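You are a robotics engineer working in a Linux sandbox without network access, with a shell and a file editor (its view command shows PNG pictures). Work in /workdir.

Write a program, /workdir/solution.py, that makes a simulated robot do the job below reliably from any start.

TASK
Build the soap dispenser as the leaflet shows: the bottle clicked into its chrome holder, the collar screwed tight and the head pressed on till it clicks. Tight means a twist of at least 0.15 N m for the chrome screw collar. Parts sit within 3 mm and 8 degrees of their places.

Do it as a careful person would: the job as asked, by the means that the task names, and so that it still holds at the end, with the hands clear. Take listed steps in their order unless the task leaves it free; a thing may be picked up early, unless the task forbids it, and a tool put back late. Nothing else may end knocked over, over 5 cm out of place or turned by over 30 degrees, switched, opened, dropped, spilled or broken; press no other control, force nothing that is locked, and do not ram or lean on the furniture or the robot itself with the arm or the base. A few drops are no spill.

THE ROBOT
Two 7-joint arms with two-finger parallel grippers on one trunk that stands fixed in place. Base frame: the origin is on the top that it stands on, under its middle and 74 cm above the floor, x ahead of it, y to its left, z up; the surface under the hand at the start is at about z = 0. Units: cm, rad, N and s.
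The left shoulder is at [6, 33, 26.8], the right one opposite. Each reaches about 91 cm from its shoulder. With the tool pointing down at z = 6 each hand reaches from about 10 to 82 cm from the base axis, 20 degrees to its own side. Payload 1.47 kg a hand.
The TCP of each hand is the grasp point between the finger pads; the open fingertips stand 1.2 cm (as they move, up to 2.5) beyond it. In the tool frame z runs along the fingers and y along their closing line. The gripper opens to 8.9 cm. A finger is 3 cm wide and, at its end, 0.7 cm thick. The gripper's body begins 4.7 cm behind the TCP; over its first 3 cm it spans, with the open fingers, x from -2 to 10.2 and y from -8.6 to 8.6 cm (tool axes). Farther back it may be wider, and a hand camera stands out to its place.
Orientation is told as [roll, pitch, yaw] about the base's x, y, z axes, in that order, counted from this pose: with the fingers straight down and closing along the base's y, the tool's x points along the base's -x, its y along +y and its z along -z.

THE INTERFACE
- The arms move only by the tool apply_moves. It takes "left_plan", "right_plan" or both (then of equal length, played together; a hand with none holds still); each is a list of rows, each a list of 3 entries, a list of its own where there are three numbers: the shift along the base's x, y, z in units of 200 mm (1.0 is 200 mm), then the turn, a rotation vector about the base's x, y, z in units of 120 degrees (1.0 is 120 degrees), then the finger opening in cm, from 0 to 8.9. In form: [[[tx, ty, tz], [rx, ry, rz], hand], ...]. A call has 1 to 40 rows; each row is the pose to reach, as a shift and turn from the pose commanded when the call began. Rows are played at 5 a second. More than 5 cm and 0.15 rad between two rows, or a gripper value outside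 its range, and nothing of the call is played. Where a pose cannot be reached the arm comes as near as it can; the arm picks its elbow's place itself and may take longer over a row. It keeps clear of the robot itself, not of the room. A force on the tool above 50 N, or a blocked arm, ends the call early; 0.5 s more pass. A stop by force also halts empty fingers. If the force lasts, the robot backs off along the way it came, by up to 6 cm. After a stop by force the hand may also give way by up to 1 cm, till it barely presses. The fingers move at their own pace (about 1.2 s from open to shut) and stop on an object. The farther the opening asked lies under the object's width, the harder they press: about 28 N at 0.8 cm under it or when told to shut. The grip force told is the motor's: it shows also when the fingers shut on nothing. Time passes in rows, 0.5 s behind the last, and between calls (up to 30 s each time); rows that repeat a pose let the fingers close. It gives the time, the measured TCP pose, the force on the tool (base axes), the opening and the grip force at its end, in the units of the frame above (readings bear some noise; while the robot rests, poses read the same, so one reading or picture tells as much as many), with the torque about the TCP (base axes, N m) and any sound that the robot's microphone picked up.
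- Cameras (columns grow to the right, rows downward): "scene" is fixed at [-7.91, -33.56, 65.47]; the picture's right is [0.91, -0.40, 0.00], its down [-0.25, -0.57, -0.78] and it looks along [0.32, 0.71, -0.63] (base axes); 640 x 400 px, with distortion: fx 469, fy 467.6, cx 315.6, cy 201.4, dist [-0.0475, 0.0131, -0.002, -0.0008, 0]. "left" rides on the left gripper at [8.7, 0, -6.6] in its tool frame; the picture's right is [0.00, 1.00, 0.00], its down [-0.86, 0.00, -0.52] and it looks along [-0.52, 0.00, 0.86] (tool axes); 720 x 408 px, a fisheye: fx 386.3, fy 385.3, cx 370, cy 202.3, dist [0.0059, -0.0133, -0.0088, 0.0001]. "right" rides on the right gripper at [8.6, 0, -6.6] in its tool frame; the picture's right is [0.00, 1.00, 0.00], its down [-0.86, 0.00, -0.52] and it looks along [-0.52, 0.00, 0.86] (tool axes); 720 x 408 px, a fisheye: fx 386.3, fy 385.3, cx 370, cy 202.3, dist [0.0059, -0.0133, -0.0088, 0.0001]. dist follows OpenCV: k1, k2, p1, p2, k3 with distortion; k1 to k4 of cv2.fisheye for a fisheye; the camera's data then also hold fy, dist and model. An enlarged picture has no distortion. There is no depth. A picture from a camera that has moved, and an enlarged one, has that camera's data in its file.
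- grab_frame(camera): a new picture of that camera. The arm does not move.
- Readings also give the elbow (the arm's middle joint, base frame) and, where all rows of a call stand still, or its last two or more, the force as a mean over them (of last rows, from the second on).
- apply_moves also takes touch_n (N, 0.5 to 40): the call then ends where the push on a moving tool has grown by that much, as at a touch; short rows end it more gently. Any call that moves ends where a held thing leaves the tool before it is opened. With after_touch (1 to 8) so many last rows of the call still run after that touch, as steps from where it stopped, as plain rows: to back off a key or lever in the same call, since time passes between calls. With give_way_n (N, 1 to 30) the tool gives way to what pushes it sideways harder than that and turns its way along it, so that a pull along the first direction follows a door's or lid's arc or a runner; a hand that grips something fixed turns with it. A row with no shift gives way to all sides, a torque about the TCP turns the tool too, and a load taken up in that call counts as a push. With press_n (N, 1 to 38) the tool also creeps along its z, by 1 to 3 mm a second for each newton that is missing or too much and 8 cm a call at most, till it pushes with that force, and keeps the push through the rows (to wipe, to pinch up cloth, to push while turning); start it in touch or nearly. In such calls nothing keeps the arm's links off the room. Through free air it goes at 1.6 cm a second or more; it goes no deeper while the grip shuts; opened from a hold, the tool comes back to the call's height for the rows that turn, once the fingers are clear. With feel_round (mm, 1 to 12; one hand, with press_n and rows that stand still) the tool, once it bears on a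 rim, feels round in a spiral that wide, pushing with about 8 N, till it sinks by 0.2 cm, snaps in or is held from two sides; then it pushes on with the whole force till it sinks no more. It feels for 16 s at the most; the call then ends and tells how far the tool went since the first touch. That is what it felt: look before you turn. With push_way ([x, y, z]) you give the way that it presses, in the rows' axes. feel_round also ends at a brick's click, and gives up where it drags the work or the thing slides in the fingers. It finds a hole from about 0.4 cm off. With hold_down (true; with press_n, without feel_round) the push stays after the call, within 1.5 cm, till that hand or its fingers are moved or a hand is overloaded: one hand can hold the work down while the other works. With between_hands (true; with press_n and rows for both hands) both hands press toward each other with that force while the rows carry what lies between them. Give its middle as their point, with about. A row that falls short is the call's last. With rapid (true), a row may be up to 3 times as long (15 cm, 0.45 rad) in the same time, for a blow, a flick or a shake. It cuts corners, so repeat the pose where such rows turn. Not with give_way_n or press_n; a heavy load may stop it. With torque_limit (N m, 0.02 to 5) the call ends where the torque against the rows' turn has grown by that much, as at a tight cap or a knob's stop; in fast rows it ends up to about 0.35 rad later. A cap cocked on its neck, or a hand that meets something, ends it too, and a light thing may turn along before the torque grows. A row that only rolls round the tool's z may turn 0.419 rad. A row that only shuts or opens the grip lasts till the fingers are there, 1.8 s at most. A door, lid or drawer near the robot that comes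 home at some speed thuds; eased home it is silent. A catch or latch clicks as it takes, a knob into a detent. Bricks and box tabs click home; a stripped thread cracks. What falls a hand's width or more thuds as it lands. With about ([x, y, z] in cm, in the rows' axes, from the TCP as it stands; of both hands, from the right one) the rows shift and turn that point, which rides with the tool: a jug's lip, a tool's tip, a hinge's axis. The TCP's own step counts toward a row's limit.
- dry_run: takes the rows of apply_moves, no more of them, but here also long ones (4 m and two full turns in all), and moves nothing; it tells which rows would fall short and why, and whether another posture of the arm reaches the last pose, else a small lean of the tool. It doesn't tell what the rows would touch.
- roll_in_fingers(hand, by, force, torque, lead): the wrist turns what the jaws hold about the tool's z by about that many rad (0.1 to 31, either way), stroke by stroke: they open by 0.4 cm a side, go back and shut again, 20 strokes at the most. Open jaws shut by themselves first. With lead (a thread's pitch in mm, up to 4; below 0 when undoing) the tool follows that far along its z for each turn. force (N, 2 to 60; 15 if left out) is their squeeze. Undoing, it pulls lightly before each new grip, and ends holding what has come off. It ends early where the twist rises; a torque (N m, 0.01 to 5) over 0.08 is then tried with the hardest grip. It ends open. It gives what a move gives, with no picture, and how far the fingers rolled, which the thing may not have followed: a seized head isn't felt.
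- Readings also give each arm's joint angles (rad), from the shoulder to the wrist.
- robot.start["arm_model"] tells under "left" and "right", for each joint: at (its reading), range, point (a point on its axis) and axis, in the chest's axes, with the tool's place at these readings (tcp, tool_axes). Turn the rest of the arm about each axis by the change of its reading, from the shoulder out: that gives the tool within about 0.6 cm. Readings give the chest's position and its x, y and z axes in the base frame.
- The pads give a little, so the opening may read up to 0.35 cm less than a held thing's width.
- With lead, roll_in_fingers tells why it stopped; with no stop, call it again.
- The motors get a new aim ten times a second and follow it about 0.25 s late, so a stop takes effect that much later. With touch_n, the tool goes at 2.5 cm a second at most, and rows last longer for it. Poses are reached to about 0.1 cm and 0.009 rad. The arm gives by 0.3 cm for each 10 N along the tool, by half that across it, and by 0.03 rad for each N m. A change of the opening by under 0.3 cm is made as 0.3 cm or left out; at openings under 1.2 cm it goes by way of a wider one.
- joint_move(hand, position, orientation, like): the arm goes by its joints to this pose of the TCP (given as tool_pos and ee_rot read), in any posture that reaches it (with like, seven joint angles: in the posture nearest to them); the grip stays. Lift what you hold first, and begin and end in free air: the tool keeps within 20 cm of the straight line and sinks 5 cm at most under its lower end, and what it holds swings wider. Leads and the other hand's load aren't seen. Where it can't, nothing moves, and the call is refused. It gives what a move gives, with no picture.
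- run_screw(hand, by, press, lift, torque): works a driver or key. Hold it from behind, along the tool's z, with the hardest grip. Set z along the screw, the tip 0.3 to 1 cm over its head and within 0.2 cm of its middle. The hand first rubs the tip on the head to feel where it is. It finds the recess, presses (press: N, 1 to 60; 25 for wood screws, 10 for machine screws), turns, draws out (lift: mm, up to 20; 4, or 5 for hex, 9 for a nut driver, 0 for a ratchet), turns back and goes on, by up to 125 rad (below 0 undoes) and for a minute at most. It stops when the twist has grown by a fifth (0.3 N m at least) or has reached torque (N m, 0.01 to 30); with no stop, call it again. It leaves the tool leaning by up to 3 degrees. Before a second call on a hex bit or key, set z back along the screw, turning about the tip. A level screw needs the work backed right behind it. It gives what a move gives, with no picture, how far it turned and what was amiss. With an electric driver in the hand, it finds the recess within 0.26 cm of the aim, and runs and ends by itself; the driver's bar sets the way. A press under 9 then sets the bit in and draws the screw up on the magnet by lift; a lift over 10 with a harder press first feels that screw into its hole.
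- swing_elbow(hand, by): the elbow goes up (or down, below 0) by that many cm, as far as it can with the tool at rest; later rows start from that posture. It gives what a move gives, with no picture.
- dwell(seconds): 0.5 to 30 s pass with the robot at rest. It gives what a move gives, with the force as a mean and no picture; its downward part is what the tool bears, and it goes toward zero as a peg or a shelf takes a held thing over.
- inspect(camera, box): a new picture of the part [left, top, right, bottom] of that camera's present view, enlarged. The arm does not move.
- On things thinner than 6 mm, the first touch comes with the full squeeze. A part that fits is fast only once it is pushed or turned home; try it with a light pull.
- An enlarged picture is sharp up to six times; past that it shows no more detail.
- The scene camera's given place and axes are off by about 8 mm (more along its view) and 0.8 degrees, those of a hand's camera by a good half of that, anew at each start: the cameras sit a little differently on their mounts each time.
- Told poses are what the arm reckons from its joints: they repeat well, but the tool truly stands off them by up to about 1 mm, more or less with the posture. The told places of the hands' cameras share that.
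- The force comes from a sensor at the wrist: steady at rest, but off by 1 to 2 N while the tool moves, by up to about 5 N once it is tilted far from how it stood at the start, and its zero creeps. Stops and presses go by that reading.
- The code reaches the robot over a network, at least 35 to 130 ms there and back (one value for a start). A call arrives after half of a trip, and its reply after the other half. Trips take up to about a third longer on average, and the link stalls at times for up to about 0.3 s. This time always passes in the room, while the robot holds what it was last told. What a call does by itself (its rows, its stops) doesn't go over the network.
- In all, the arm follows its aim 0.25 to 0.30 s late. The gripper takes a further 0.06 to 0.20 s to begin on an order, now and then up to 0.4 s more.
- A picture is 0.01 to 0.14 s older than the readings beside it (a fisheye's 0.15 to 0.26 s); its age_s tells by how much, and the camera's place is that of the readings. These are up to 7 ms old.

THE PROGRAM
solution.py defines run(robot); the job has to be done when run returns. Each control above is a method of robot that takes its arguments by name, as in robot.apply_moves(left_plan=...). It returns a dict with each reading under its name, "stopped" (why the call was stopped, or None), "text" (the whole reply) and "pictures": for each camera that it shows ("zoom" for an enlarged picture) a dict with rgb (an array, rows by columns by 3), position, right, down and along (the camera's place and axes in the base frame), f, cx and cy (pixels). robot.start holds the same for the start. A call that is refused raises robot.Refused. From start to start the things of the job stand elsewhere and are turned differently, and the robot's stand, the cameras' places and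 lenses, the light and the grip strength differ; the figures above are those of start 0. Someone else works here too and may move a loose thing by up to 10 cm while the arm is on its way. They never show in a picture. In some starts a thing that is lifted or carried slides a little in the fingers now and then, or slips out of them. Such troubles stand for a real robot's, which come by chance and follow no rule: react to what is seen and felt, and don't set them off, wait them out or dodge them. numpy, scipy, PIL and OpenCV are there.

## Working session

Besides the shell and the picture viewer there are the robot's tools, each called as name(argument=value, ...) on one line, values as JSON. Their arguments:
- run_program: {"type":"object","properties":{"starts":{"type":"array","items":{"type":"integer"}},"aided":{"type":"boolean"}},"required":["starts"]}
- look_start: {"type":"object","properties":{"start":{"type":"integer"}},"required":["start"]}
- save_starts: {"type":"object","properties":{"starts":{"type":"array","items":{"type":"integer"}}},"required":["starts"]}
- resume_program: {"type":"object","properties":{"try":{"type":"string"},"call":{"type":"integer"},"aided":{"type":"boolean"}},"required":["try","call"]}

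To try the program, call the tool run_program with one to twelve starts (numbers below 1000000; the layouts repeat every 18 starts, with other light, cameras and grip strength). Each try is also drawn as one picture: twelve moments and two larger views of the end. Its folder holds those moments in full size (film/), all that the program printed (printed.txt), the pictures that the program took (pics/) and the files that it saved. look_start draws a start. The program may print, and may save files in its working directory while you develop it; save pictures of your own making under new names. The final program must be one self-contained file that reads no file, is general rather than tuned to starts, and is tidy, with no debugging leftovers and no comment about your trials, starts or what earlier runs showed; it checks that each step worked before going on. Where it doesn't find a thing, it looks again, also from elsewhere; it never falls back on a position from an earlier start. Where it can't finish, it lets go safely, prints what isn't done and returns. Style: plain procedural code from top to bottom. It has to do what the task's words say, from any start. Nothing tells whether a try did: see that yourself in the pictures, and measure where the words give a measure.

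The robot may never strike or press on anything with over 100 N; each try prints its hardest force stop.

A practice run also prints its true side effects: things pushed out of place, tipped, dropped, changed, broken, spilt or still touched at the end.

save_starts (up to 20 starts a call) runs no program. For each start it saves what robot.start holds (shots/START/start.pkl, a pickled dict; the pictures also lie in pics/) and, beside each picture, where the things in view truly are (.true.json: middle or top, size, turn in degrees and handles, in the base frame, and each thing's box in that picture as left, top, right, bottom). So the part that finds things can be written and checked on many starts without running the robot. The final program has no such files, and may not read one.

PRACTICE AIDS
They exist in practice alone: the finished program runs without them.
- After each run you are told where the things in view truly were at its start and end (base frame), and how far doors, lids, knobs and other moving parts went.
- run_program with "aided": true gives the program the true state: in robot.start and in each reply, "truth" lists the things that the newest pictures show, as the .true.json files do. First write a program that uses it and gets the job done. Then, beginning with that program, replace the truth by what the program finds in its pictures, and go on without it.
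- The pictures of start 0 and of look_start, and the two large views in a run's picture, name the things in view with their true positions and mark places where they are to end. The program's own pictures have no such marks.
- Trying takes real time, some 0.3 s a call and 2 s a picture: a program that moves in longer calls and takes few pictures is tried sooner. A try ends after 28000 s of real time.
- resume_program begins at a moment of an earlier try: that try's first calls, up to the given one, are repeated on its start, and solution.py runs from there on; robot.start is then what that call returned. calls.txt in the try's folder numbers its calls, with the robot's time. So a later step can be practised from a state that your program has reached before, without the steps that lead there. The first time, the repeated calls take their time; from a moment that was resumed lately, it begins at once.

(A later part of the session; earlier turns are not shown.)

```bash
cd /workdir && cat dev/src/b_shapes.py dev/src/d_search.py
```

```text
# ---------------------------------------------------------------- shapes

def loft(levels, sides=32, at=EYE):
    """A grid of surface points through levels (radius, z) or (half x, half y, corner radius, z)."""
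    angle = (np.arange(sides) + 0.5) * 2 * np.pi / sides
    c, s = np.cos(angle), np.sin(angle)
    rings = []
    for level in levels:
        x, y, r, z = level if len(level) == 4 else (level[0], level[0], *level)
        rings.append(np.c_[np.sign(c) * (x - r) + r * c, np.sign(s) * (y - r) + r * s, 0 * c + z])
    return put(at, np.array(rings))


def square(half, corner, z):
    return half, half, corner, z


def post(x, y, radius, low, high):
    return loft([(0, low), (radius, low), (radius, high), (0, high)], 16, frame([x, y, 0]))


def block(low, high):
    x, y, z = (np.array(high) - low) / 2
    return loft([(0, -z), (x, y, 0, -z), (x, y, 0, z), (0, z)], 4, frame(np.add(low, high) / 2))


def wedge(half, depth, height):
    """A wedge that rises along y from its edge on the x axis."""
    side = np.array([[0, 0, 0], [0, depth, 0], [0, depth, height]])
    middle = 0 * side + side.mean(0)
    return np.array([middle - half * X, side - half * X, side + half * X, middle + half * X])


def wire(path, radius, across):
    """A grid of surface points round a path that never runs along the direction 'across'."""
    path = np.array(path, float)
    z = unit(np.gradient(path, axis=0))
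    y = unit(np.cross(z, across))
    rings = loft([(radius, 0)], 14, frame(path, np.stack([np.cross(y, z), y, z], -1)))
    return np.concatenate([0 * rings[:1] + path[0], rings, 0 * rings[:1] + path[-1]])


def spaced(points, spacing):
    """The indices of one point to each cube of that width."""
    return np.unique((points / spacing).round(), axis=0, return_index=True)[1]


def skin(faces, spacing):
    """Points spread evenly over the faces."""
    points = []
    for a, b, c, d, _ in faces:
        across, along = (2 + int(1.5 * length(side) / spacing) for side in (b - a, d - a))
        points.extend(np.linspace(np.linspace(a, b, across), np.linspace(d, c, across), along))
    points = np.vstack(points)
    return points[spaced(points, spacing)]


def solid(grids, spacing=0.15):
    """The faces of the grids, points on them, and points along their edges with the normals on either side."""
    faces, edges = [], []
    for grid in grids:
        beside = np.roll(grid, -1, 1)
        corners = [grid[:-1], beside[:-1], beside[1:], grid[1:]]
        normal = unit(np.cross(corners[2] - corners[0], corners[3] - corners[1]))
        faces.append(np.stack(corners + [normal], 2).reshape(-1, 5, 3))
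        for end, axis in ((corners[1], 0), (corners[3], 1)):
            edges.append(np.stack([corners[0], end, normal, np.roll(normal, 1, axis)], 2).reshape(-1, 4, 3))
    faces, edges = np.vstack(faces), np.vstack(edges)
    count = np.ceil(length(edges[:, 1] - edges[:, 0]) / spacing - 0.02).astype(int)
    share = np.concatenate([(np.arange(n) + 0.5) / n for n in count[count > 0]])
    start, end, one, other = np.repeat(edges, count, 0).swapaxes(0, 1)
    points = start + share[:, None] * (end - start)
    return dict(faces=faces[:, :4], normals=faces[:, 4], points=points, tangents=unit(end - start),
                one=one, other=other, flatness=(one * other).sum(1),
                height=points[:, 2].max(), skin=skin(faces, 2 * spacing), sketches={})


CAMERA_MOUNT = frame([8.65, 0, -6.62], turn([-0.4252, -0.4252, 1.5277]))

# each thing upright, with its lowest point at z = 0; the stand is the robot's own
SHAPES = {
    "holder": solid([
        loft([(0, 0), square(3.79, 1.83, 0), square(3.79, 1.83, 0.4), square(3.64, 1.68, 0.55), (0, 0.55)]),
        loft([square(2.94, 1.34, 2.91), square(3.39, 1.64, 2.91), square(3.39, 1.64, 3.76),
              square(3.29, 1.54, 3.88), square(3.14, 1.54, 3.88), square(2.94, 1.34, 3.68),
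              square(2.94, 1.34, 2.91)]),
        block([-5.8, -1.19, 0], [5.8, 1.19, 0.33]),
        post(4.89, 0, 0.48, 0, 0.62), post(-4.89, 0, 0.48, 0, 0.62),
        post(3.19, 0, 0.19, 0.2, 3.6), post(-3.19, 0, 0.19, 0.2, 3.6),
        post(0, 3.19, 0.19, 0.2, 3.6), post(0, -3.19, 0.19, 0.2, 3.6)], 0.25),
    "bottle": solid([loft([(0, 0), square(2.59, 1.05, 0), square(2.9, 1.35, 0.23), square(2.9, 1.35, 8.3),
                           (1.85, 9.65), (1.85, 11.4), (1.55, 11.4), (0, 7)])], 0.2),
    "seal": solid([loft([(1.155, 0), (1.39, 0), (1.48, 0.1), (1.48, 0.6), (1.9, 0.6), (1.9, 0.9),
                         (1.275, 0.9), (1.155, 0.77), (1.155, 0)])]),
    "chamber": solid([loft([(0, 0), (0.264, 0), (0.264, 5.69), (1.107, 6.33), (1.107, 10.69), (1.7, 10.69),
                            (1.7, 11), (1.0, 11), (0.848, 10.87), (0.848, 7), (0, 6.3)])]),
    "ball": solid([loft([(0.55 * np.sin(a), 0.55 - 0.55 * np.cos(a)) for a in np.linspace(0, np.pi, 17)])]),
    "spring": solid([loft([(0.78 - 0.09 * (k % 2), 0.05 + k / 3.2) for k in range(9)]
                          + [(0.62, 2.55), (0.62, 0.05), (0.78, 0.05)])]),
    "piston": solid([loft([(0, 0), (0.38, 0), (0.5, 0.12), (0.5, 0.5), (0.8, 0.5), (0.8, 1.6), (0.72, 1.7),
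                           (0.49, 1.7), (0.49, 5.78), (0.4, 5.78), (0.4, 6.67), (0.28, 6.8), (0, 6.8)])]),
    "collar": solid([loft([(2.0, 0), (2.275, 0), (2.275, 2.37), (2.125, 2.53), (0.86, 2.53), (0.86, 3.32),
                           (0.8, 3.4), (0.545, 3.4), (0.545, 2.25), (2.0, 2.25), (2.0, 0)])]),
    "head": solid([loft([(0, 0), (0.845, 0), (0.845, 2.52), (1.563, 2.52), (1.563, 2.65), (1.42, 2.8), (0, 2.8)]),
                   wire([(0, -0.5, 2.0), (0, -2.49, 1.83), (0, -3.77, 1.61), (0, -4.71, 1.07)], 0.25, X)]),
    "board": solid([block([-9.5, -4.5, 0], [9.5, 4.5, 0.78]),
                    loft([(1.5, 0.8 + 2 * k) for k in range(5)] + [(1.2, 8.8), (1.2, 0.8), (1.5, 0.8)],
                         16, frame([6.4, 1.8, 0])),
                    post(-7.0, -2.4, 0.6, 0.7, 1.95), post(-4.2, 2.2, 1.1, 0.7, 2.0),
                    post(-1.0, -2.4, 0.55, 0.7, 1.4), post(1.2, 2.6, 0.4, 0.7, 1.3)], 0.25),
    "leaflet": solid([wedge(21.1, 19.3, 26.5)], 0.8),
    "stand": solid([post(0, 0, 5.2, 0, 9.5), block([-8, -2.7, 9.5], [8, 2.7, 12]), post(0, 0, 1.8, 12, 75),
                    post(6, 33, 6.7, 0, 1.3), post(6, 33, 5, 1, 22),
                    post(6, -33, 6.7, 0, 1.3), post(6, -33, 5, 1, 22)], 0.5),
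}
SHAPES["nozzle"] = dict(SHAPES["head"], sketches={}, **{
    key: SHAPES["head"][key][SHAPES["head"]["points"][:, 1] < -2]
    for key in ("points", "tangents", "one", "other", "flatness")})


def fingertip(opening):
    """How far the fingertips stand beyond the TCP: the fingers swing on links 5.5 cm long."""
    return np.sqrt(5.5 ** 2 - (opening / 2 - 0.9) ** 2) - 2.96


def finger_shape(opening):
    grids = []
    for side in (-1, 1):
        at = frame([0, side * opening / 2, fingertip(opening) - 2], turn(-side * np.pi / 2 * X))
        grids.append(loft([(0, 0), (1.46, 1.87, 0.29, 0), (1.46, 1.87, 0.29, 0.205), (1.5, 2, 0.25, 0.205),
                           (1.5, 2, 0.25, 0.73), (0, 0.73)], 16, at))
    return solid(grids)


def hand_boxes(opening):
    """Low and high corners of boxes round the half of a hand with y > 0: three for the finger, then the body."""
    half, tip = opening / 2, fingertip(opening)
    return np.array([
        [[-1.5, half, tip - 4], [1.5, half + 0.73, tip]],
        [[-1.0, half, tip - 4], [1.0, half + 1.25, tip - 0.9]],
        [[-1.6, half, tip - 5.5], [1.6, half + 2.8, tip - 4]],
        [[-1.6, min(half, 1.5), -9], [1.6, 5.4 + 0.36 * opening, min(tip - 5.5, -3.9)]],
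        [[-2.7, 0, -9], [2.7, 5.1, -4.7]],
        [[-3.8, 0, -28.5], [3.8, 5.1, -9]],
        [[-5.6, 0, -12.8], [8, 1.7, -8]],
        [[7.3, 0, -10], [11, 2.1, -6.4]]])


# ---------------------------------------------------------------- finding things

PARTS = ("bottle", "seal", "chamber", "ball", "spring", "piston", "collar", "head")
ROUND = ("seal", "chamber", "ball", "spring", "piston", "collar")
ON_BOARD = {"ball": frame([-7.0, -2.4, 1.9]), "piston": frame([-4.2, 2.2, 0.8])}

# thing -> the tilts, in degrees, at which it may come to rest; the plainest things first
RESTS = {"holder": (0,), "leaflet": (0,), "board": (0,), "seal": (0, 180), "collar": (0, 90, 147, 180),
         "chamber": (83, 66, 180), "head": (0, 14, 180, 74, -74), "bottle": (90, 0), "piston": (94,),
         "spring": (0, 90), "ball": (0,)}

# thing -> the likeness that it has when in plain view
USUAL_SCORE = {"holder": 0.42, "leaflet": 0.48, "board": 0.46, "seal": 0.6, "collar": 0.44, "chamber": 0.5,
               "head": 0.44, "bottle": 0.26, "piston": 0.45, "spring": 0.38, "ball": 0.3}


def middle_of(name, pose):
    return put(pose, SHAPES[name]["height"] / 2 * UP[None])[..., 0, :]


def skin_of(name):
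    """Points all over a thing, where it was last seen."""
    return put(places[name], SHAPES[name]["skin"])


def resting(name, degrees):
    """The thing's pose at that tilt on the table, with its middle over the origin. The head rolls onto its nozzle."""
    spin = {14: 90, 74: 11, -74: -11}.get(degrees, 0) if name == "head" else 0
    pose = frame(axes=turn(degrees * DEGREE * Y)) @ yawed(spin * DEGREE)
    points = put(pose, SHAPES[name]["points"])
    return shifted(pose, -points.min(0) - np.ptp(points, axis=0) * [0.5, 0.5, 0])


def floor_under(spots):
    """The height of the table, the board or the holder's tray at these spots."""
    height = np.zeros(len(spots))
    for name, half, top in (("board", (9.5, 4.5), 0.8), ("holder", (3.7, 3.7), 0.55)):
        if name in places:
            height[(abs(put(inverse(places[name]), spots)[:, :2]) < half).all(1)] = top
    return height


def floor_under_ends(name, pose):
    return floor_under(put(pose, np.outer([0, SHAPES[name]["height"]], UP)))


def lies_free(name, pose):
    """Whether the thing has one level floor under it, and is too far from all others to lean on them."""
    if name not in PARTS or name in ON_BOARD and name not in taken:
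        return True
    own = put(pose, SHAPES[name]["skin"])
    others = np.vstack([skin_of(other) for other in places if other != name])
    others = others[(others[:, 2] > own[:, 2].min() + 0.3) & (others[:, 2] < own[:, 2].max())]
    gap = cKDTree(own[:, :2]).query(others[:, :2], distance_upper_bound=1)[0].min(initial=1)
    return gap > 0.3 and np.ptp(floor_under_ends(name, pose)) == 0


def neck_shown(pose, pictures):
    """The share of the bottle's neck that is thick with edges: its thread tells it from the bottom."""
    neck, busy, seen = SHAPES["bottle"]["skin"], 0.0, 0.1
    neck = put(pose, neck[neck[:, 2] > 9.2] * [0.7, 0.7, 1])
    for picture in pictures:
        points = put(to_camera(picture), neck)
        row, column, shown = in_view(picture, points)
        near = picture["gap"][row, column] * points[:, 2] < 0.3 * picture["f"]
        busy, seen = busy + np.mean(shown * near * picture["weight"][row, column]), seen + shown.mean()
    return busy / seen


def polished(name, pose, pictures, shift, angle):
    """The score and exact pose for a rough one. Height and tilt change only where there is something to lean on."""
    def rate(tries, slack):
        return likeness(name, tries, pictures, slack)

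    results = []
    for leaning in (0, 1):
        spread = [shift, shift, 0.5 * leaning, 0.1 * leaning, 0.1 * leaning, angle]
        pose = fit(name, climb(rate, pose, spread, 1.2 * shift, SHAPES[name]["height"] / 2), pictures, spread)
        sunk = floor_under_ends(name, pose).min() - put(pose, SHAPES[name]["skin"])[:, 2].min()
        free = lies_free(name, pose)
        doubt = 0.3 * max(0, sunk - 0.1) + leaning * (0.15 if free else 0.03)
        if name == "bottle":
            doubt += 0.3 * (0.6 - neck_shown(pose, pictures))
        results.append((rate(pose[None], 0.08)[0] - doubt, pose))
        if free:
            break
    return max(results, key=lambda result: result[0])


def guesses(name, degrees, pictures, low, high):
    """Scores and poses of the thing at one tilt, from a search over its turns and an area of the table."""
    rest = resting(name, degrees)
    size = length(put(rest, SHAPES[name]["points"])[:, :2]).max()
    step = 0.25 + 0.07 * size
    spots = np.mgrid[low[0]:high[0]:step, low[1]:high[1]:step, 0:1].reshape(3, -1).T
    spots[:, 2] = floor_under(spots)
    busy = np.full(len(spots), 100 * (name == "leaflet"))
    for picture in pictures:
        points = put(to_camera(picture), spots + 1.5 * UP)
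        row, column, shown = in_view(picture, points)
        busy += shown * np.where(picture["gap"][row, column] * points[:, 2] < min(size, 4) * picture["f"], 1, -2)
    spots = spots[(busy > 0) & (cdist(spots, [[0, 0, 0], [6, 33, 0], [6, -33, 0]]).min(1) > 6)]
    turns = np.arange(0, np.pi if name == "holder" else 2 * np.pi, 1.7 * step / size)
    if name in ROUND and degrees % 180 == 0:
        turns = turns[:1]
    if name == "leaflet":
        turns = turns[np.sin(turns) < -0.8]
    turned = yawed(turns) @ rest
    rough = np.array([likeness(name, shifted(one, spots), pictures, step, 24) for one in turned])
    which, where = np.unravel_index(np.argsort(-rough, axis=None)[:3000], rough.shape)
    poses = shifted(turned[which], spots[where])
    scores = likeness(name, poses, pictures, step)
    found = []
    while len(found) < 8 and scores.max(initial=0) > 0.1:
        best = scores.argmax()
        found.append(polished(name, poses[best], pictures, step, step / size))
        if name == "bottle" and degrees:
            found.append(polished(name, found[-1][1] @ frame(8.6 * UP, FINGERS_DOWN), pictures, step, step / size))
        alike = np.cos(turns[which] - turns[which[best]]) > 0.5
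        scores[alike & (length(spots[where] - spots[where[best]]) < 0.8 + size / 4)] = 0
    return found


def cover_thing(pictures, name):
    """Marks what a known thing hides, and its edges as explained."""
    for picture in pictures:
        pose, shape = to_camera(picture) @ places[name], SHAPES[name]
        points = put(pose, shape["points"][visible_edges(shape, inverse(pose)[:3, 3])])
        for spot in pixels(picture, points[in_view(picture, points)[2]]):
            cv2.circle(picture["weight"], np.int32(spot).tolist(), 4 if name in PARTS else 5, 0.25, -1)
        nearness, rim = (0.3, 15) if name == "leaflet" else (1, 1)
        cover(picture, nearness * put(pose, shape["faces"]), rim)


def cover_others(pictures, name):
    for other in places:
        if other not in (name, held.get("name")):
            cover_thing(pictures, other)


def find_bags(pictures):
    """Balls that enclose the large, strongly coloured things other than the board."""
    spots = np.mgrid[-9:70:2, -85:85:2, 0:1].reshape(3, -1).T * 1.0
    votes = np.zeros(len(spots))
    for picture in pictures:
        shade = np.log(cv2.blur(np.float32(picture["rgb"]), (5, 5)) + 10)
        coloured = np.uint8(np.ptp(shade - np.median(shade[picture["gap"] > 20], axis=0), axis=2) > 0.55)
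        for operation, width in ((cv2.MORPH_OPEN, 15), (cv2.MORPH_CLOSE, 61), (cv2.MORPH_OPEN, 61)):
            coloured = cv2.morphologyEx(coloured, operation, np.ones((width, width), np.uint8))
        row, column, shown = in_view(picture, put(to_camera(picture), spots + 7 * UP))
        shown &= np.isinf(picture["depth"][row, column])
        votes += shown * (coloured[row, column] - 0.45)
    if "board" in places:
        votes *= length(spots - places["board"][:3, 3]) > 15
    return np.array([(x, y, z, 2.8) for x, y, _ in spots[votes > 0] for z in (2, 6.5, 11)]).reshape(-1, 4)
```

```bash
cd /workdir && cat /tmp/snd2.py; cat tools/lg.sh; grep -n "press_on/press.*left the tool" runs/050_*/log.txt runs/051_*/log.txt | cut -c1-220 | head -30
```

```text
import glob,re,sys,collections
R=collections.defaultdict(list)
for d in sorted(sum((glob.glob(f'/workdir/runs/{a}*') for a in sys.argv[1:]),[])):
    stage='bottle';prev=0;po=0
    order=["bottle", "seal", "chamber", "ball", "spring", "piston", "collar", "head","end"]
    for l in open(d+'/log.txt'):
        m=re.search(r'===== (\w+) DONE',l)
        if m: stage=order[order.index(m.group(1))+1]
        m=re.search(r'\. (\w+)/press/play . \[(.*?)\] F \[(.*?)\].* o ([0-9.]+)',l)
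        if m:
            f=float(m.group(3).split(',')[2]);z=float(m.group(2).split(',')[2])
            k=stage+(' again' if stage=='head' and z<17 else '')+' '+m.group(1)
            for w in ('HEARD snap','HEARD pop','left the tool'):
                if w in l: R[k+' '+w].append(round(max(prev,f)))
            prev=f
for k in sorted(R): print(k,len(R[k]),sorted(R[k]))
# lg.sh run [from to] : summary lines, or all lines in a call range
f=$(ls -d /workdir/runs/*$1 | tail -1)/log.txt
if [ -z "$3" ]; then grep -v '\]   \.' $f | grep -v '^      ' | awk -F'[][]' -v a=${2:-0} '$2>=a' | sed -E 's/ at \[[^]]*\] tilt/ tilt/; s/ \(call [0-9]+\)//; s/ \([0-9]s\)//; s/  +/ /g' | cut -c1-190
else awk -F'[][]' -v a=$2 -v b=$3 '$2>=a && $2<=b' $f | sed -E 's/\/play//; s/  +/ /g; s/stopped in row ([0-9]+) \([a-z]+ hand\)/@\1/' | cut -c1-${4:-170}; fi
runs/050_start131/log.txt:92:[132]   . press_on/press/play r [19.94, 10.86, 14.42] F [0.2, 0.2, 0.0] Mz 0.02 o 2.57 0.5  stopped in row 5 (right hand): the held thing left the tool; the commanded  
runs/050_start132/log.txt:90:[123]   . press_on/press/play l [20.03, -9.0, 14.4] F [-0.6, -0.1, 2.2] Mz -0.01 o 2.6 0.0  stopped in row 5 (left hand): the held thing left the tool; the commanded p 
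runs/050_start134/log.txt:508:[660]   . press_on/press/play l [30.0, 20.91, 21.67] F [-0.1, 0.2, 0.9] Mz 0.02 o 1.29 0.0  stopped in row 5 (left hand): the held thing left the tool; the commanded p 
runs/050_start135/log.txt:168:[227]   . press_on/press/play l [24.85, 25.98, 14.47] F [0.8, 0.3, 1.1] Mz 0.01 o 2.6 0.1  stopped in row 1 (left hand): the held thing left the tool; the commanded p HEARD snap
runs/050_start136/log.txt:550:[718]   . press_on/press/play r [29.79, -19.05, 21.64] F [-0.4, -0.1, 2.2] Mz 0.02 o 1.32 0.1  stopped in row 5 (right hand): the held thing left the tool; the commanded  
runs/050_start138/log.txt:123:[169]   . press_on/press/play l [19.9, -9.07, 14.43] F [0.1, 0.2, 2.0] Mz 0.0 o 2.56 0.0  stopped in row 1 (left hand): the held thing left the tool; the commanded p 
runs/050_start138/log.txt:705:[904]   . press_on/press/play l [20.05, -8.94, 15.32] F [0.7, 0.8, 2.8] Mz 0.01 o 2.66 0.2  stopped in row 5 (left hand): the held thing left the tool; the commanded p 
runs/050_start140/log.txt:546:[721]   . press_on/press/play l [25.01, 5.94, 21.62] F [0.0, -0.1, 2.0] Mz -0.01 o 1.28 0.0  stopped in row 5 (left hand): the held thing left the tool; the commanded p 
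runs/051_start1/log.txt:125:[188]   . press_on/press/play l [29.9, 20.92, 14.43] F [0.3, 0.0, -0.1] Mz -0.01 o 2.61 0.0  stopped in row 5 (left hand): the held thing left the tool; the commanded p 
runs/051_start16/log.txt:610:[787]   . press_on/press/play l [25.13, 5.87, 15.3] F [-0.4, 0.7, 2.8] Mz 0.01 o 2.52 0.2  stopped in row 4 (left hand): the held thing left the tool; the commanded p 
runs/051_start16/log.txt:732:[932]   . press_on/press/play l [24.91, 5.95, 21.65] F [0.2, 0.5, 1.3] Mz 0.0 o 1.32 0.0  stopped in row 5 (left hand): the held thing left the tool; the commanded p 
runs/051_start2/log.txt:174:[311]   . press_on/press/play r [20.0, 20.87, 14.43] F [-0.4, -1.6, 2.1] Mz 0.01 o 2.6 0.7  stopped in row 2 (right hand): the held thing left the tool; the commanded  
runs/051_start8/log.txt:1993:[3022]   . press_on/press/play l [29.84, 21.1, 15.3] F [0.3, -0.8, 0.6] Mz 0.07 o 2.3 0.1  stopped in row 1 (left hand): the held thing left the tool; the commanded p 
```

```bash
cd /workdir && python /tmp/snd2.py 050 051; bash tools/lg.sh 050_start138 155 200; echo; bash tools/lg.sh 051_start8 3008 3030; echo;  bash tools/lg.sh 050_start131 120 135
```

```text
bottle press_on HEARD snap 22 [14, 15, 17, 17, 18, 18, 19, 19, 19, 19, 20, 20, 20, 20, 21, 21, 21, 21, 21, 21, 24, 24]
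bottle press_on left the tool 6 [19, 19, 20, 21, 24, 24]
collar lower HEARD pop 4 [0, 2, 3, 4]
collar lower HEARD snap 4 [0, 3, 5, 5]
head again press_on HEARD snap 3 [19, 20, 20]
head again press_on left the tool 3 [18, 18, 20]
head leave_in HEARD pop 2 [24, 25]
head leave_in HEARD snap 18 [13, 15, 15, 17, 18, 20, 20, 20, 20, 21, 22, 23, 24, 25, 25, 26, 28, 28]
head press_on HEARD pop 1 [26]
head press_on HEARD snap 3 [16, 16, 41]
head press_on left the tool 4 [30, 31, 32, 33]
 holder at [19.97 -9.13 1.94] tilt 0.0
 spring at [19.76 -8.85 1.8 ] tilt 0.0
[156] . glide/move l [13.92, -9.07, 18.46] F [0.1, -0.4, 0.6] Mz 0.0 o 2.59 0.1 
[157] see_on_dispenser score [0.08 0.36] bottle at [20.01 -8.96 6.45] tilt 0.3 (0s)
[158] . glide/move l [19.92, -9.11, 18.49] F [0.0, -0.3, 0.7] Mz 0.01 o 2.59 0.1 
[159] . come_down/move l [19.95, -9.11, 16.13] F [0.1, -0.3, 0.7] Mz 0.01 o 2.59 0.2 {'touch_n': 4} 
[160] . come_down/move l [19.94, -9.12, 15.57] F [-0.2, -0.6, 0.5] Mz 0.0 o 2.59 0.1 {'touch_n': 4} 
[161] . come_down/move l [19.89, -9.06, 15.13] F [0.0, -0.4, 0.3] Mz 0.0 o 2.59 0.1 {'touch_n': 4} 
[162] . press_on/move l [19.92, -9.16, 14.55] F [0.0, -0.4, 1.3] Mz 0.01 o 2.59 0.1 {'touch_n': 3} @9: TOUCH as w 
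[163] . press_on/press l [19.89, -9.15, 14.54] F [0.2, -0.6, 3.9] Mz 0.0 o 2.59 0.0 
[164] . press_on/press l [19.95, -9.24, 14.54] F [-0.3, 0.8, 8.1] Mz 0.0 o 2.63 0.8 
[165] . press_on/press l [19.95, -9.22, 14.54] F [-0.4, 0.6, 11.0] Mz 0.01 o 2.63 0.9 
[166] . press_on/press l [19.93, -9.19, 14.53] F [-0.3, 0.5, 14.0] Mz 0.01 o 2.63 1.4 
[167] . press_on/press l [19.93, -9.22, 14.52] F [-0.5, 1.2, 17.4] Mz 0.01 o 2.66 1.9 
[168] . press_on/press l [19.9, -9.07, 14.4] F [-1.1, 3.3, 18.9] Mz 0.03 o 2.63 2.6 HEARD snap
[169] . press_on/press l [19.9, -9.07, 14.43] F [0.1, 0.2, 2.0] Mz 0.0 o 2.56 0.0 @1: the held thing left the tool; the commanded p 
[170] . glide/move l [19.95, -9.03, 18.46] F [0.0, -0.5, 0.8] Mz 0.01 o 2.59 0.1 
[170] press_on top 11.90 clicks 1 pops 0 (0s)
[170] build_in ===== bottle DONE t=263.3 real=542 clicks 1 pops 0 (98s)
[172] . glide/move l [19.9, -9.1, 29.92] F [0.0, -0.6, 0.3] Mz 0.0 o 2.59 0.0 
[173] . park/travel/swing l [25.96, 45.0, 45.01] F [0.0, -0.7, 0.5] Mz 0.01 o 2.59 0.0 
[174] . dry right hand would fall short: row 1 (row 1: the arm would meet the other arm; short by 2.9 cm and 0.0 rad; no clear posture reaches the last pose from here; it
[175] . dry right hand would fall short: row 1 (row 1: the arm would meet the other arm; short by 2.9 cm and 0.017 rad; no clear posture reaches the last pose from here; 
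[176] . dry right hand would fall short: row 1 (row 1: the arm would meet the other arm; short by 2.3 cm and 0.0 rad; no clear posture reaches the last pose from here; it
[177] . dry right hand would fall short: row 1 (row 1: the arm would meet the other arm; short by 2.6 cm and 0.052 rad; no clear posture reaches the last pose from here; 
[178] . dry right hand would fall short: row 1 (row 1: the arm would meet the other arm; short by 3.0 cm and 0.035 rad; no clear posture reaches the last pose from here; 
[179] . dry right hand would fall short: row 1 (row 1: the arm would meet the other arm; short by 3.0 cm and 0.052 rad; no clear posture reaches the last pose from here; 
[180] . dry right hand would fall short: row 1 (row 1: joint 7 at its end (1 is at the shoulder); short by 22.0 cm and 0.908 rad; no clear posture reaches the last pose f
[181] . dry right hand would fall short: row 1 (row 1: the arm would meet the robot's body; short by 20.0 cm and 0.75 rad; no clear posture reaches the last pose from her
[182] . dry right hand would fall short: row 1 (row 1: the arm would meet the other arm; short by 2.0 cm and 0.0 rad; no clear posture reaches the last pose from here; it
[183] . dry right hand would fall short: row 1 (row 1: the arm would meet the other arm; short by 2.7 cm and 0.052 rad; no clear posture reaches the last pose from here; 
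[184] . dry right hand would fall short: row 1 (row 1: the arm would meet the robot's body; short by 23.4 cm and 0.942 rad; another posture of the arm reaches the last po
[185] . dry right hand would fall short: row 1 (row 1: the arm would meet the robot's body; short by 20.9 cm and 0.89 rad; no clear posture reaches the last pose from her
[190] . dry right hand would fall short: row 1 (row 1: the arm would meet the other arm; short by 1.2 cm and 0.0 rad; no clear posture reaches the last pose from here; it
[192] . dry right hand would fall short: row 1 (row 1: the arm would meet the other arm; short by 2.5 cm and 0.017 rad; no clear posture reaches the last pose from here; 
[194] . dry right hand would fall short: row 1 (row 1: the arm would meet the other arm; short by 2.9 cm and 0.017 rad; no clear posture reaches the last pose from here; 
[195] . dry right hand would fall short: row 1 (row 1: the arm would meet the robot's body; short by 2.4 cm and 0.052 rad; another posture of the arm reaches the last pos
[199] . dry right hand would fall short: row 1 (row 1: the arm would meet the other arm; short by 2.5 cm and 0.017 rad; no clear posture reaches the last pose from here; 
[200] . dry right hand would fall short: row 1 (row 1: the arm would meet the robot's body; short by 22.1 cm and 0.89 rad; another posture of the arm reaches the last pos
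 holder at [19.94 -9.1 1.94] tilt 0.0
 seal at [19.99 -8.97 11.77] tilt 0.0
 collar at [20. -8.99 12. ] tilt 0.0
 chamber at [19.98 -8.95 7.03] tilt 0.0
 bottle at [19.99 -8.95 6.22] tilt 0.0
 piston at [20.09 -8.88 14. ] tilt 1.0
 spring at [19.94 -9.1 9.8 ] tilt 0.0
 ball at [19.94 -9.1 8.7 ] tilt 0.0

[3008] . go_to_any/travel/swing l [30.14, 20.95, 29.94] F [0.0, -0.5, 0.1] Mz 0.08 o 5.6 0.0 
[3010] . glide/move l [29.92, 21.1, 26.51] F [0.0, -0.8, 0.6] Mz 0.07 o 5.6 0.0 
[3011] . go/grip l [29.92, 21.11, 26.51] F [0.1, -0.7, 0.6] Mz 0.07 o 2.59 0.2 
[3012] . glide/move l [29.91, 21.11, 26.5] F [0.2, -0.6, 0.3] Mz 0.07 o 2.59 0.1 
[3013] . come_down/move l [29.94, 21.07, 16.93] F [0.3, -0.2, 0.5] Mz 0.08 o 2.59 0.2 {'touch_n': 4} 
[3014] . come_down/move l [29.94, 21.15, 16.35] F [0.0, -0.6, 0.8] Mz 0.08 o 2.59 0.0 {'touch_n': 4} 
[3015] . come_down/move l [29.93, 21.06, 15.89] F [0.1, -0.4, 0.3] Mz 0.09 o 2.59 0.0 {'touch_n': 4} 
[3016] . press_on/move l [29.95, 21.07, 15.27] F [-0.1, -0.5, 1.2] Mz 0.09 o 2.59 0.1 {'touch_n': 3} @9: TOUCH as w 
[3017] . press_on/press l [29.97, 21.07, 15.26] F [-1.5, 0.4, 4.9] Mz 0.1 o 2.62 0.5 
[3018] . press_on/press l [29.96, 21.06, 15.26] F [-0.5, 1.4, 8.4] Mz 0.09 o 2.62 0.1 
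[3019] . press_on/press l [29.97, 21.07, 15.26] F [-1.9, 0.2, 12.5] Mz 0.1 o 2.62 1.0 
[3020] . press_on/press l [29.98, 21.06, 15.25] F [-3.0, 1.1, 16.3] Mz 0.1 o 2.69 2.1 
[3021] . press_on/press l [29.94, 21.08, 15.24] F [-1.9, -0.6, 18.3] Mz 0.08 o 2.69 2.2 
[3022] . press_on/press l [29.84, 21.1, 15.3] F [0.3, -0.8, 0.6] Mz 0.07 o 2.3 0.1 @1: the held thing left the tool; the commanded p 
[3023] . glide/move l [29.81, 21.12, 26.49] F [0.3, -0.7, 0.3] Mz 0.08 o 2.62 0.1 
[3023] press_on top 12.77 clicks 0 pops 4 (0s)
[3025] . glide/move l [30.23, 20.97, 29.97] F [0.1, -0.5, 0.8] Mz 0.08 o 2.62 0.2 
[3026] . park/travel/swing l [25.99, 45.01, 44.99] F [0.3, -0.3, 0.4] Mz 0.08 o 2.62 0.1 

[120] . glide/move r [19.92, 10.97, 18.48] F [-0.1, 0.0, -0.4] Mz 0.02 o 2.61 0.1 
[121] . come_down/move r [19.99, 10.93, 16.15] F [0.4, -0.2, -0.1] Mz 0.0 o 2.61 0.0 {'touch_n': 4} 
[122] . come_down/move r [19.9, 10.98, 15.53] F [0.0, -0.1, 0.1] Mz 0.02 o 2.61 0.2 {'touch_n': 4} 
[123] . come_down/move r [19.95, 10.93, 15.13] F [-0.2, -0.2, -0.1] Mz 0.01 o 2.61 0.1 {'touch_n': 4} 
[124] . press_on/move r [20.03, 10.95, 14.54] F [-0.2, -0.1, 0.4] Mz 0.01 o 2.61 0.2 {'touch_n': 3} @9: TOUCH as 
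[125] . press_on/press r [20.04, 10.99, 14.54] F [-0.3, -0.9, 3.4] Mz 0.01 o 2.61 0.9 
[126] . press_on/press r [20.04, 10.98, 14.53] F [-0.2, -0.5, 6.4] Mz 0.01 o 2.61 0.6 
[127] . press_on/press r [20.05, 11.02, 14.54] F [-0.5, -1.3, 10.0] Mz 0.01 o 2.61 0.4 
[128] . press_on/press r [20.06, 11.0, 14.54] F [-1.0, -1.2, 13.2] Mz 0.01 o 2.64 1.9 
[129] . press_on/press r [20.02, 11.0, 14.53] F [-0.5, -1.2, 16.2] Mz 0.01 o 2.67 2.0 
[130] . press_on/press r [20.04, 10.98, 14.52] F [-0.9, -1.6, 17.5] Mz 0.01 o 2.67 2.8 
[131] . press_on/press r [20.0, 10.9, 14.45] F [-4.7, -5.0, 24.1] Mz 0.04 o 2.44 5.0 HEARD snap
[132] . press_on/press r [19.94, 10.86, 14.42] F [0.2, 0.2, 0.0] Mz 0.02 o 2.57 0.5 @5: the held thing left the tool; the commanded 
[133] . glide/move r [19.98, 10.93, 18.52] F [-0.1, -0.1, -0.1] Mz 0.01 o 2.57 0.0 
[133] press_on top 11.89 clicks 1 pops 0 (0s)
[133] build_in ===== bottle DONE t=179.9 real=408 clicks 1 pops 0 (59s)
[135] . glide/move r [20.01, 10.94, 29.93] F [0.0, -0.1, -0.2] Mz 0.01 o 2.57 0.0 
```

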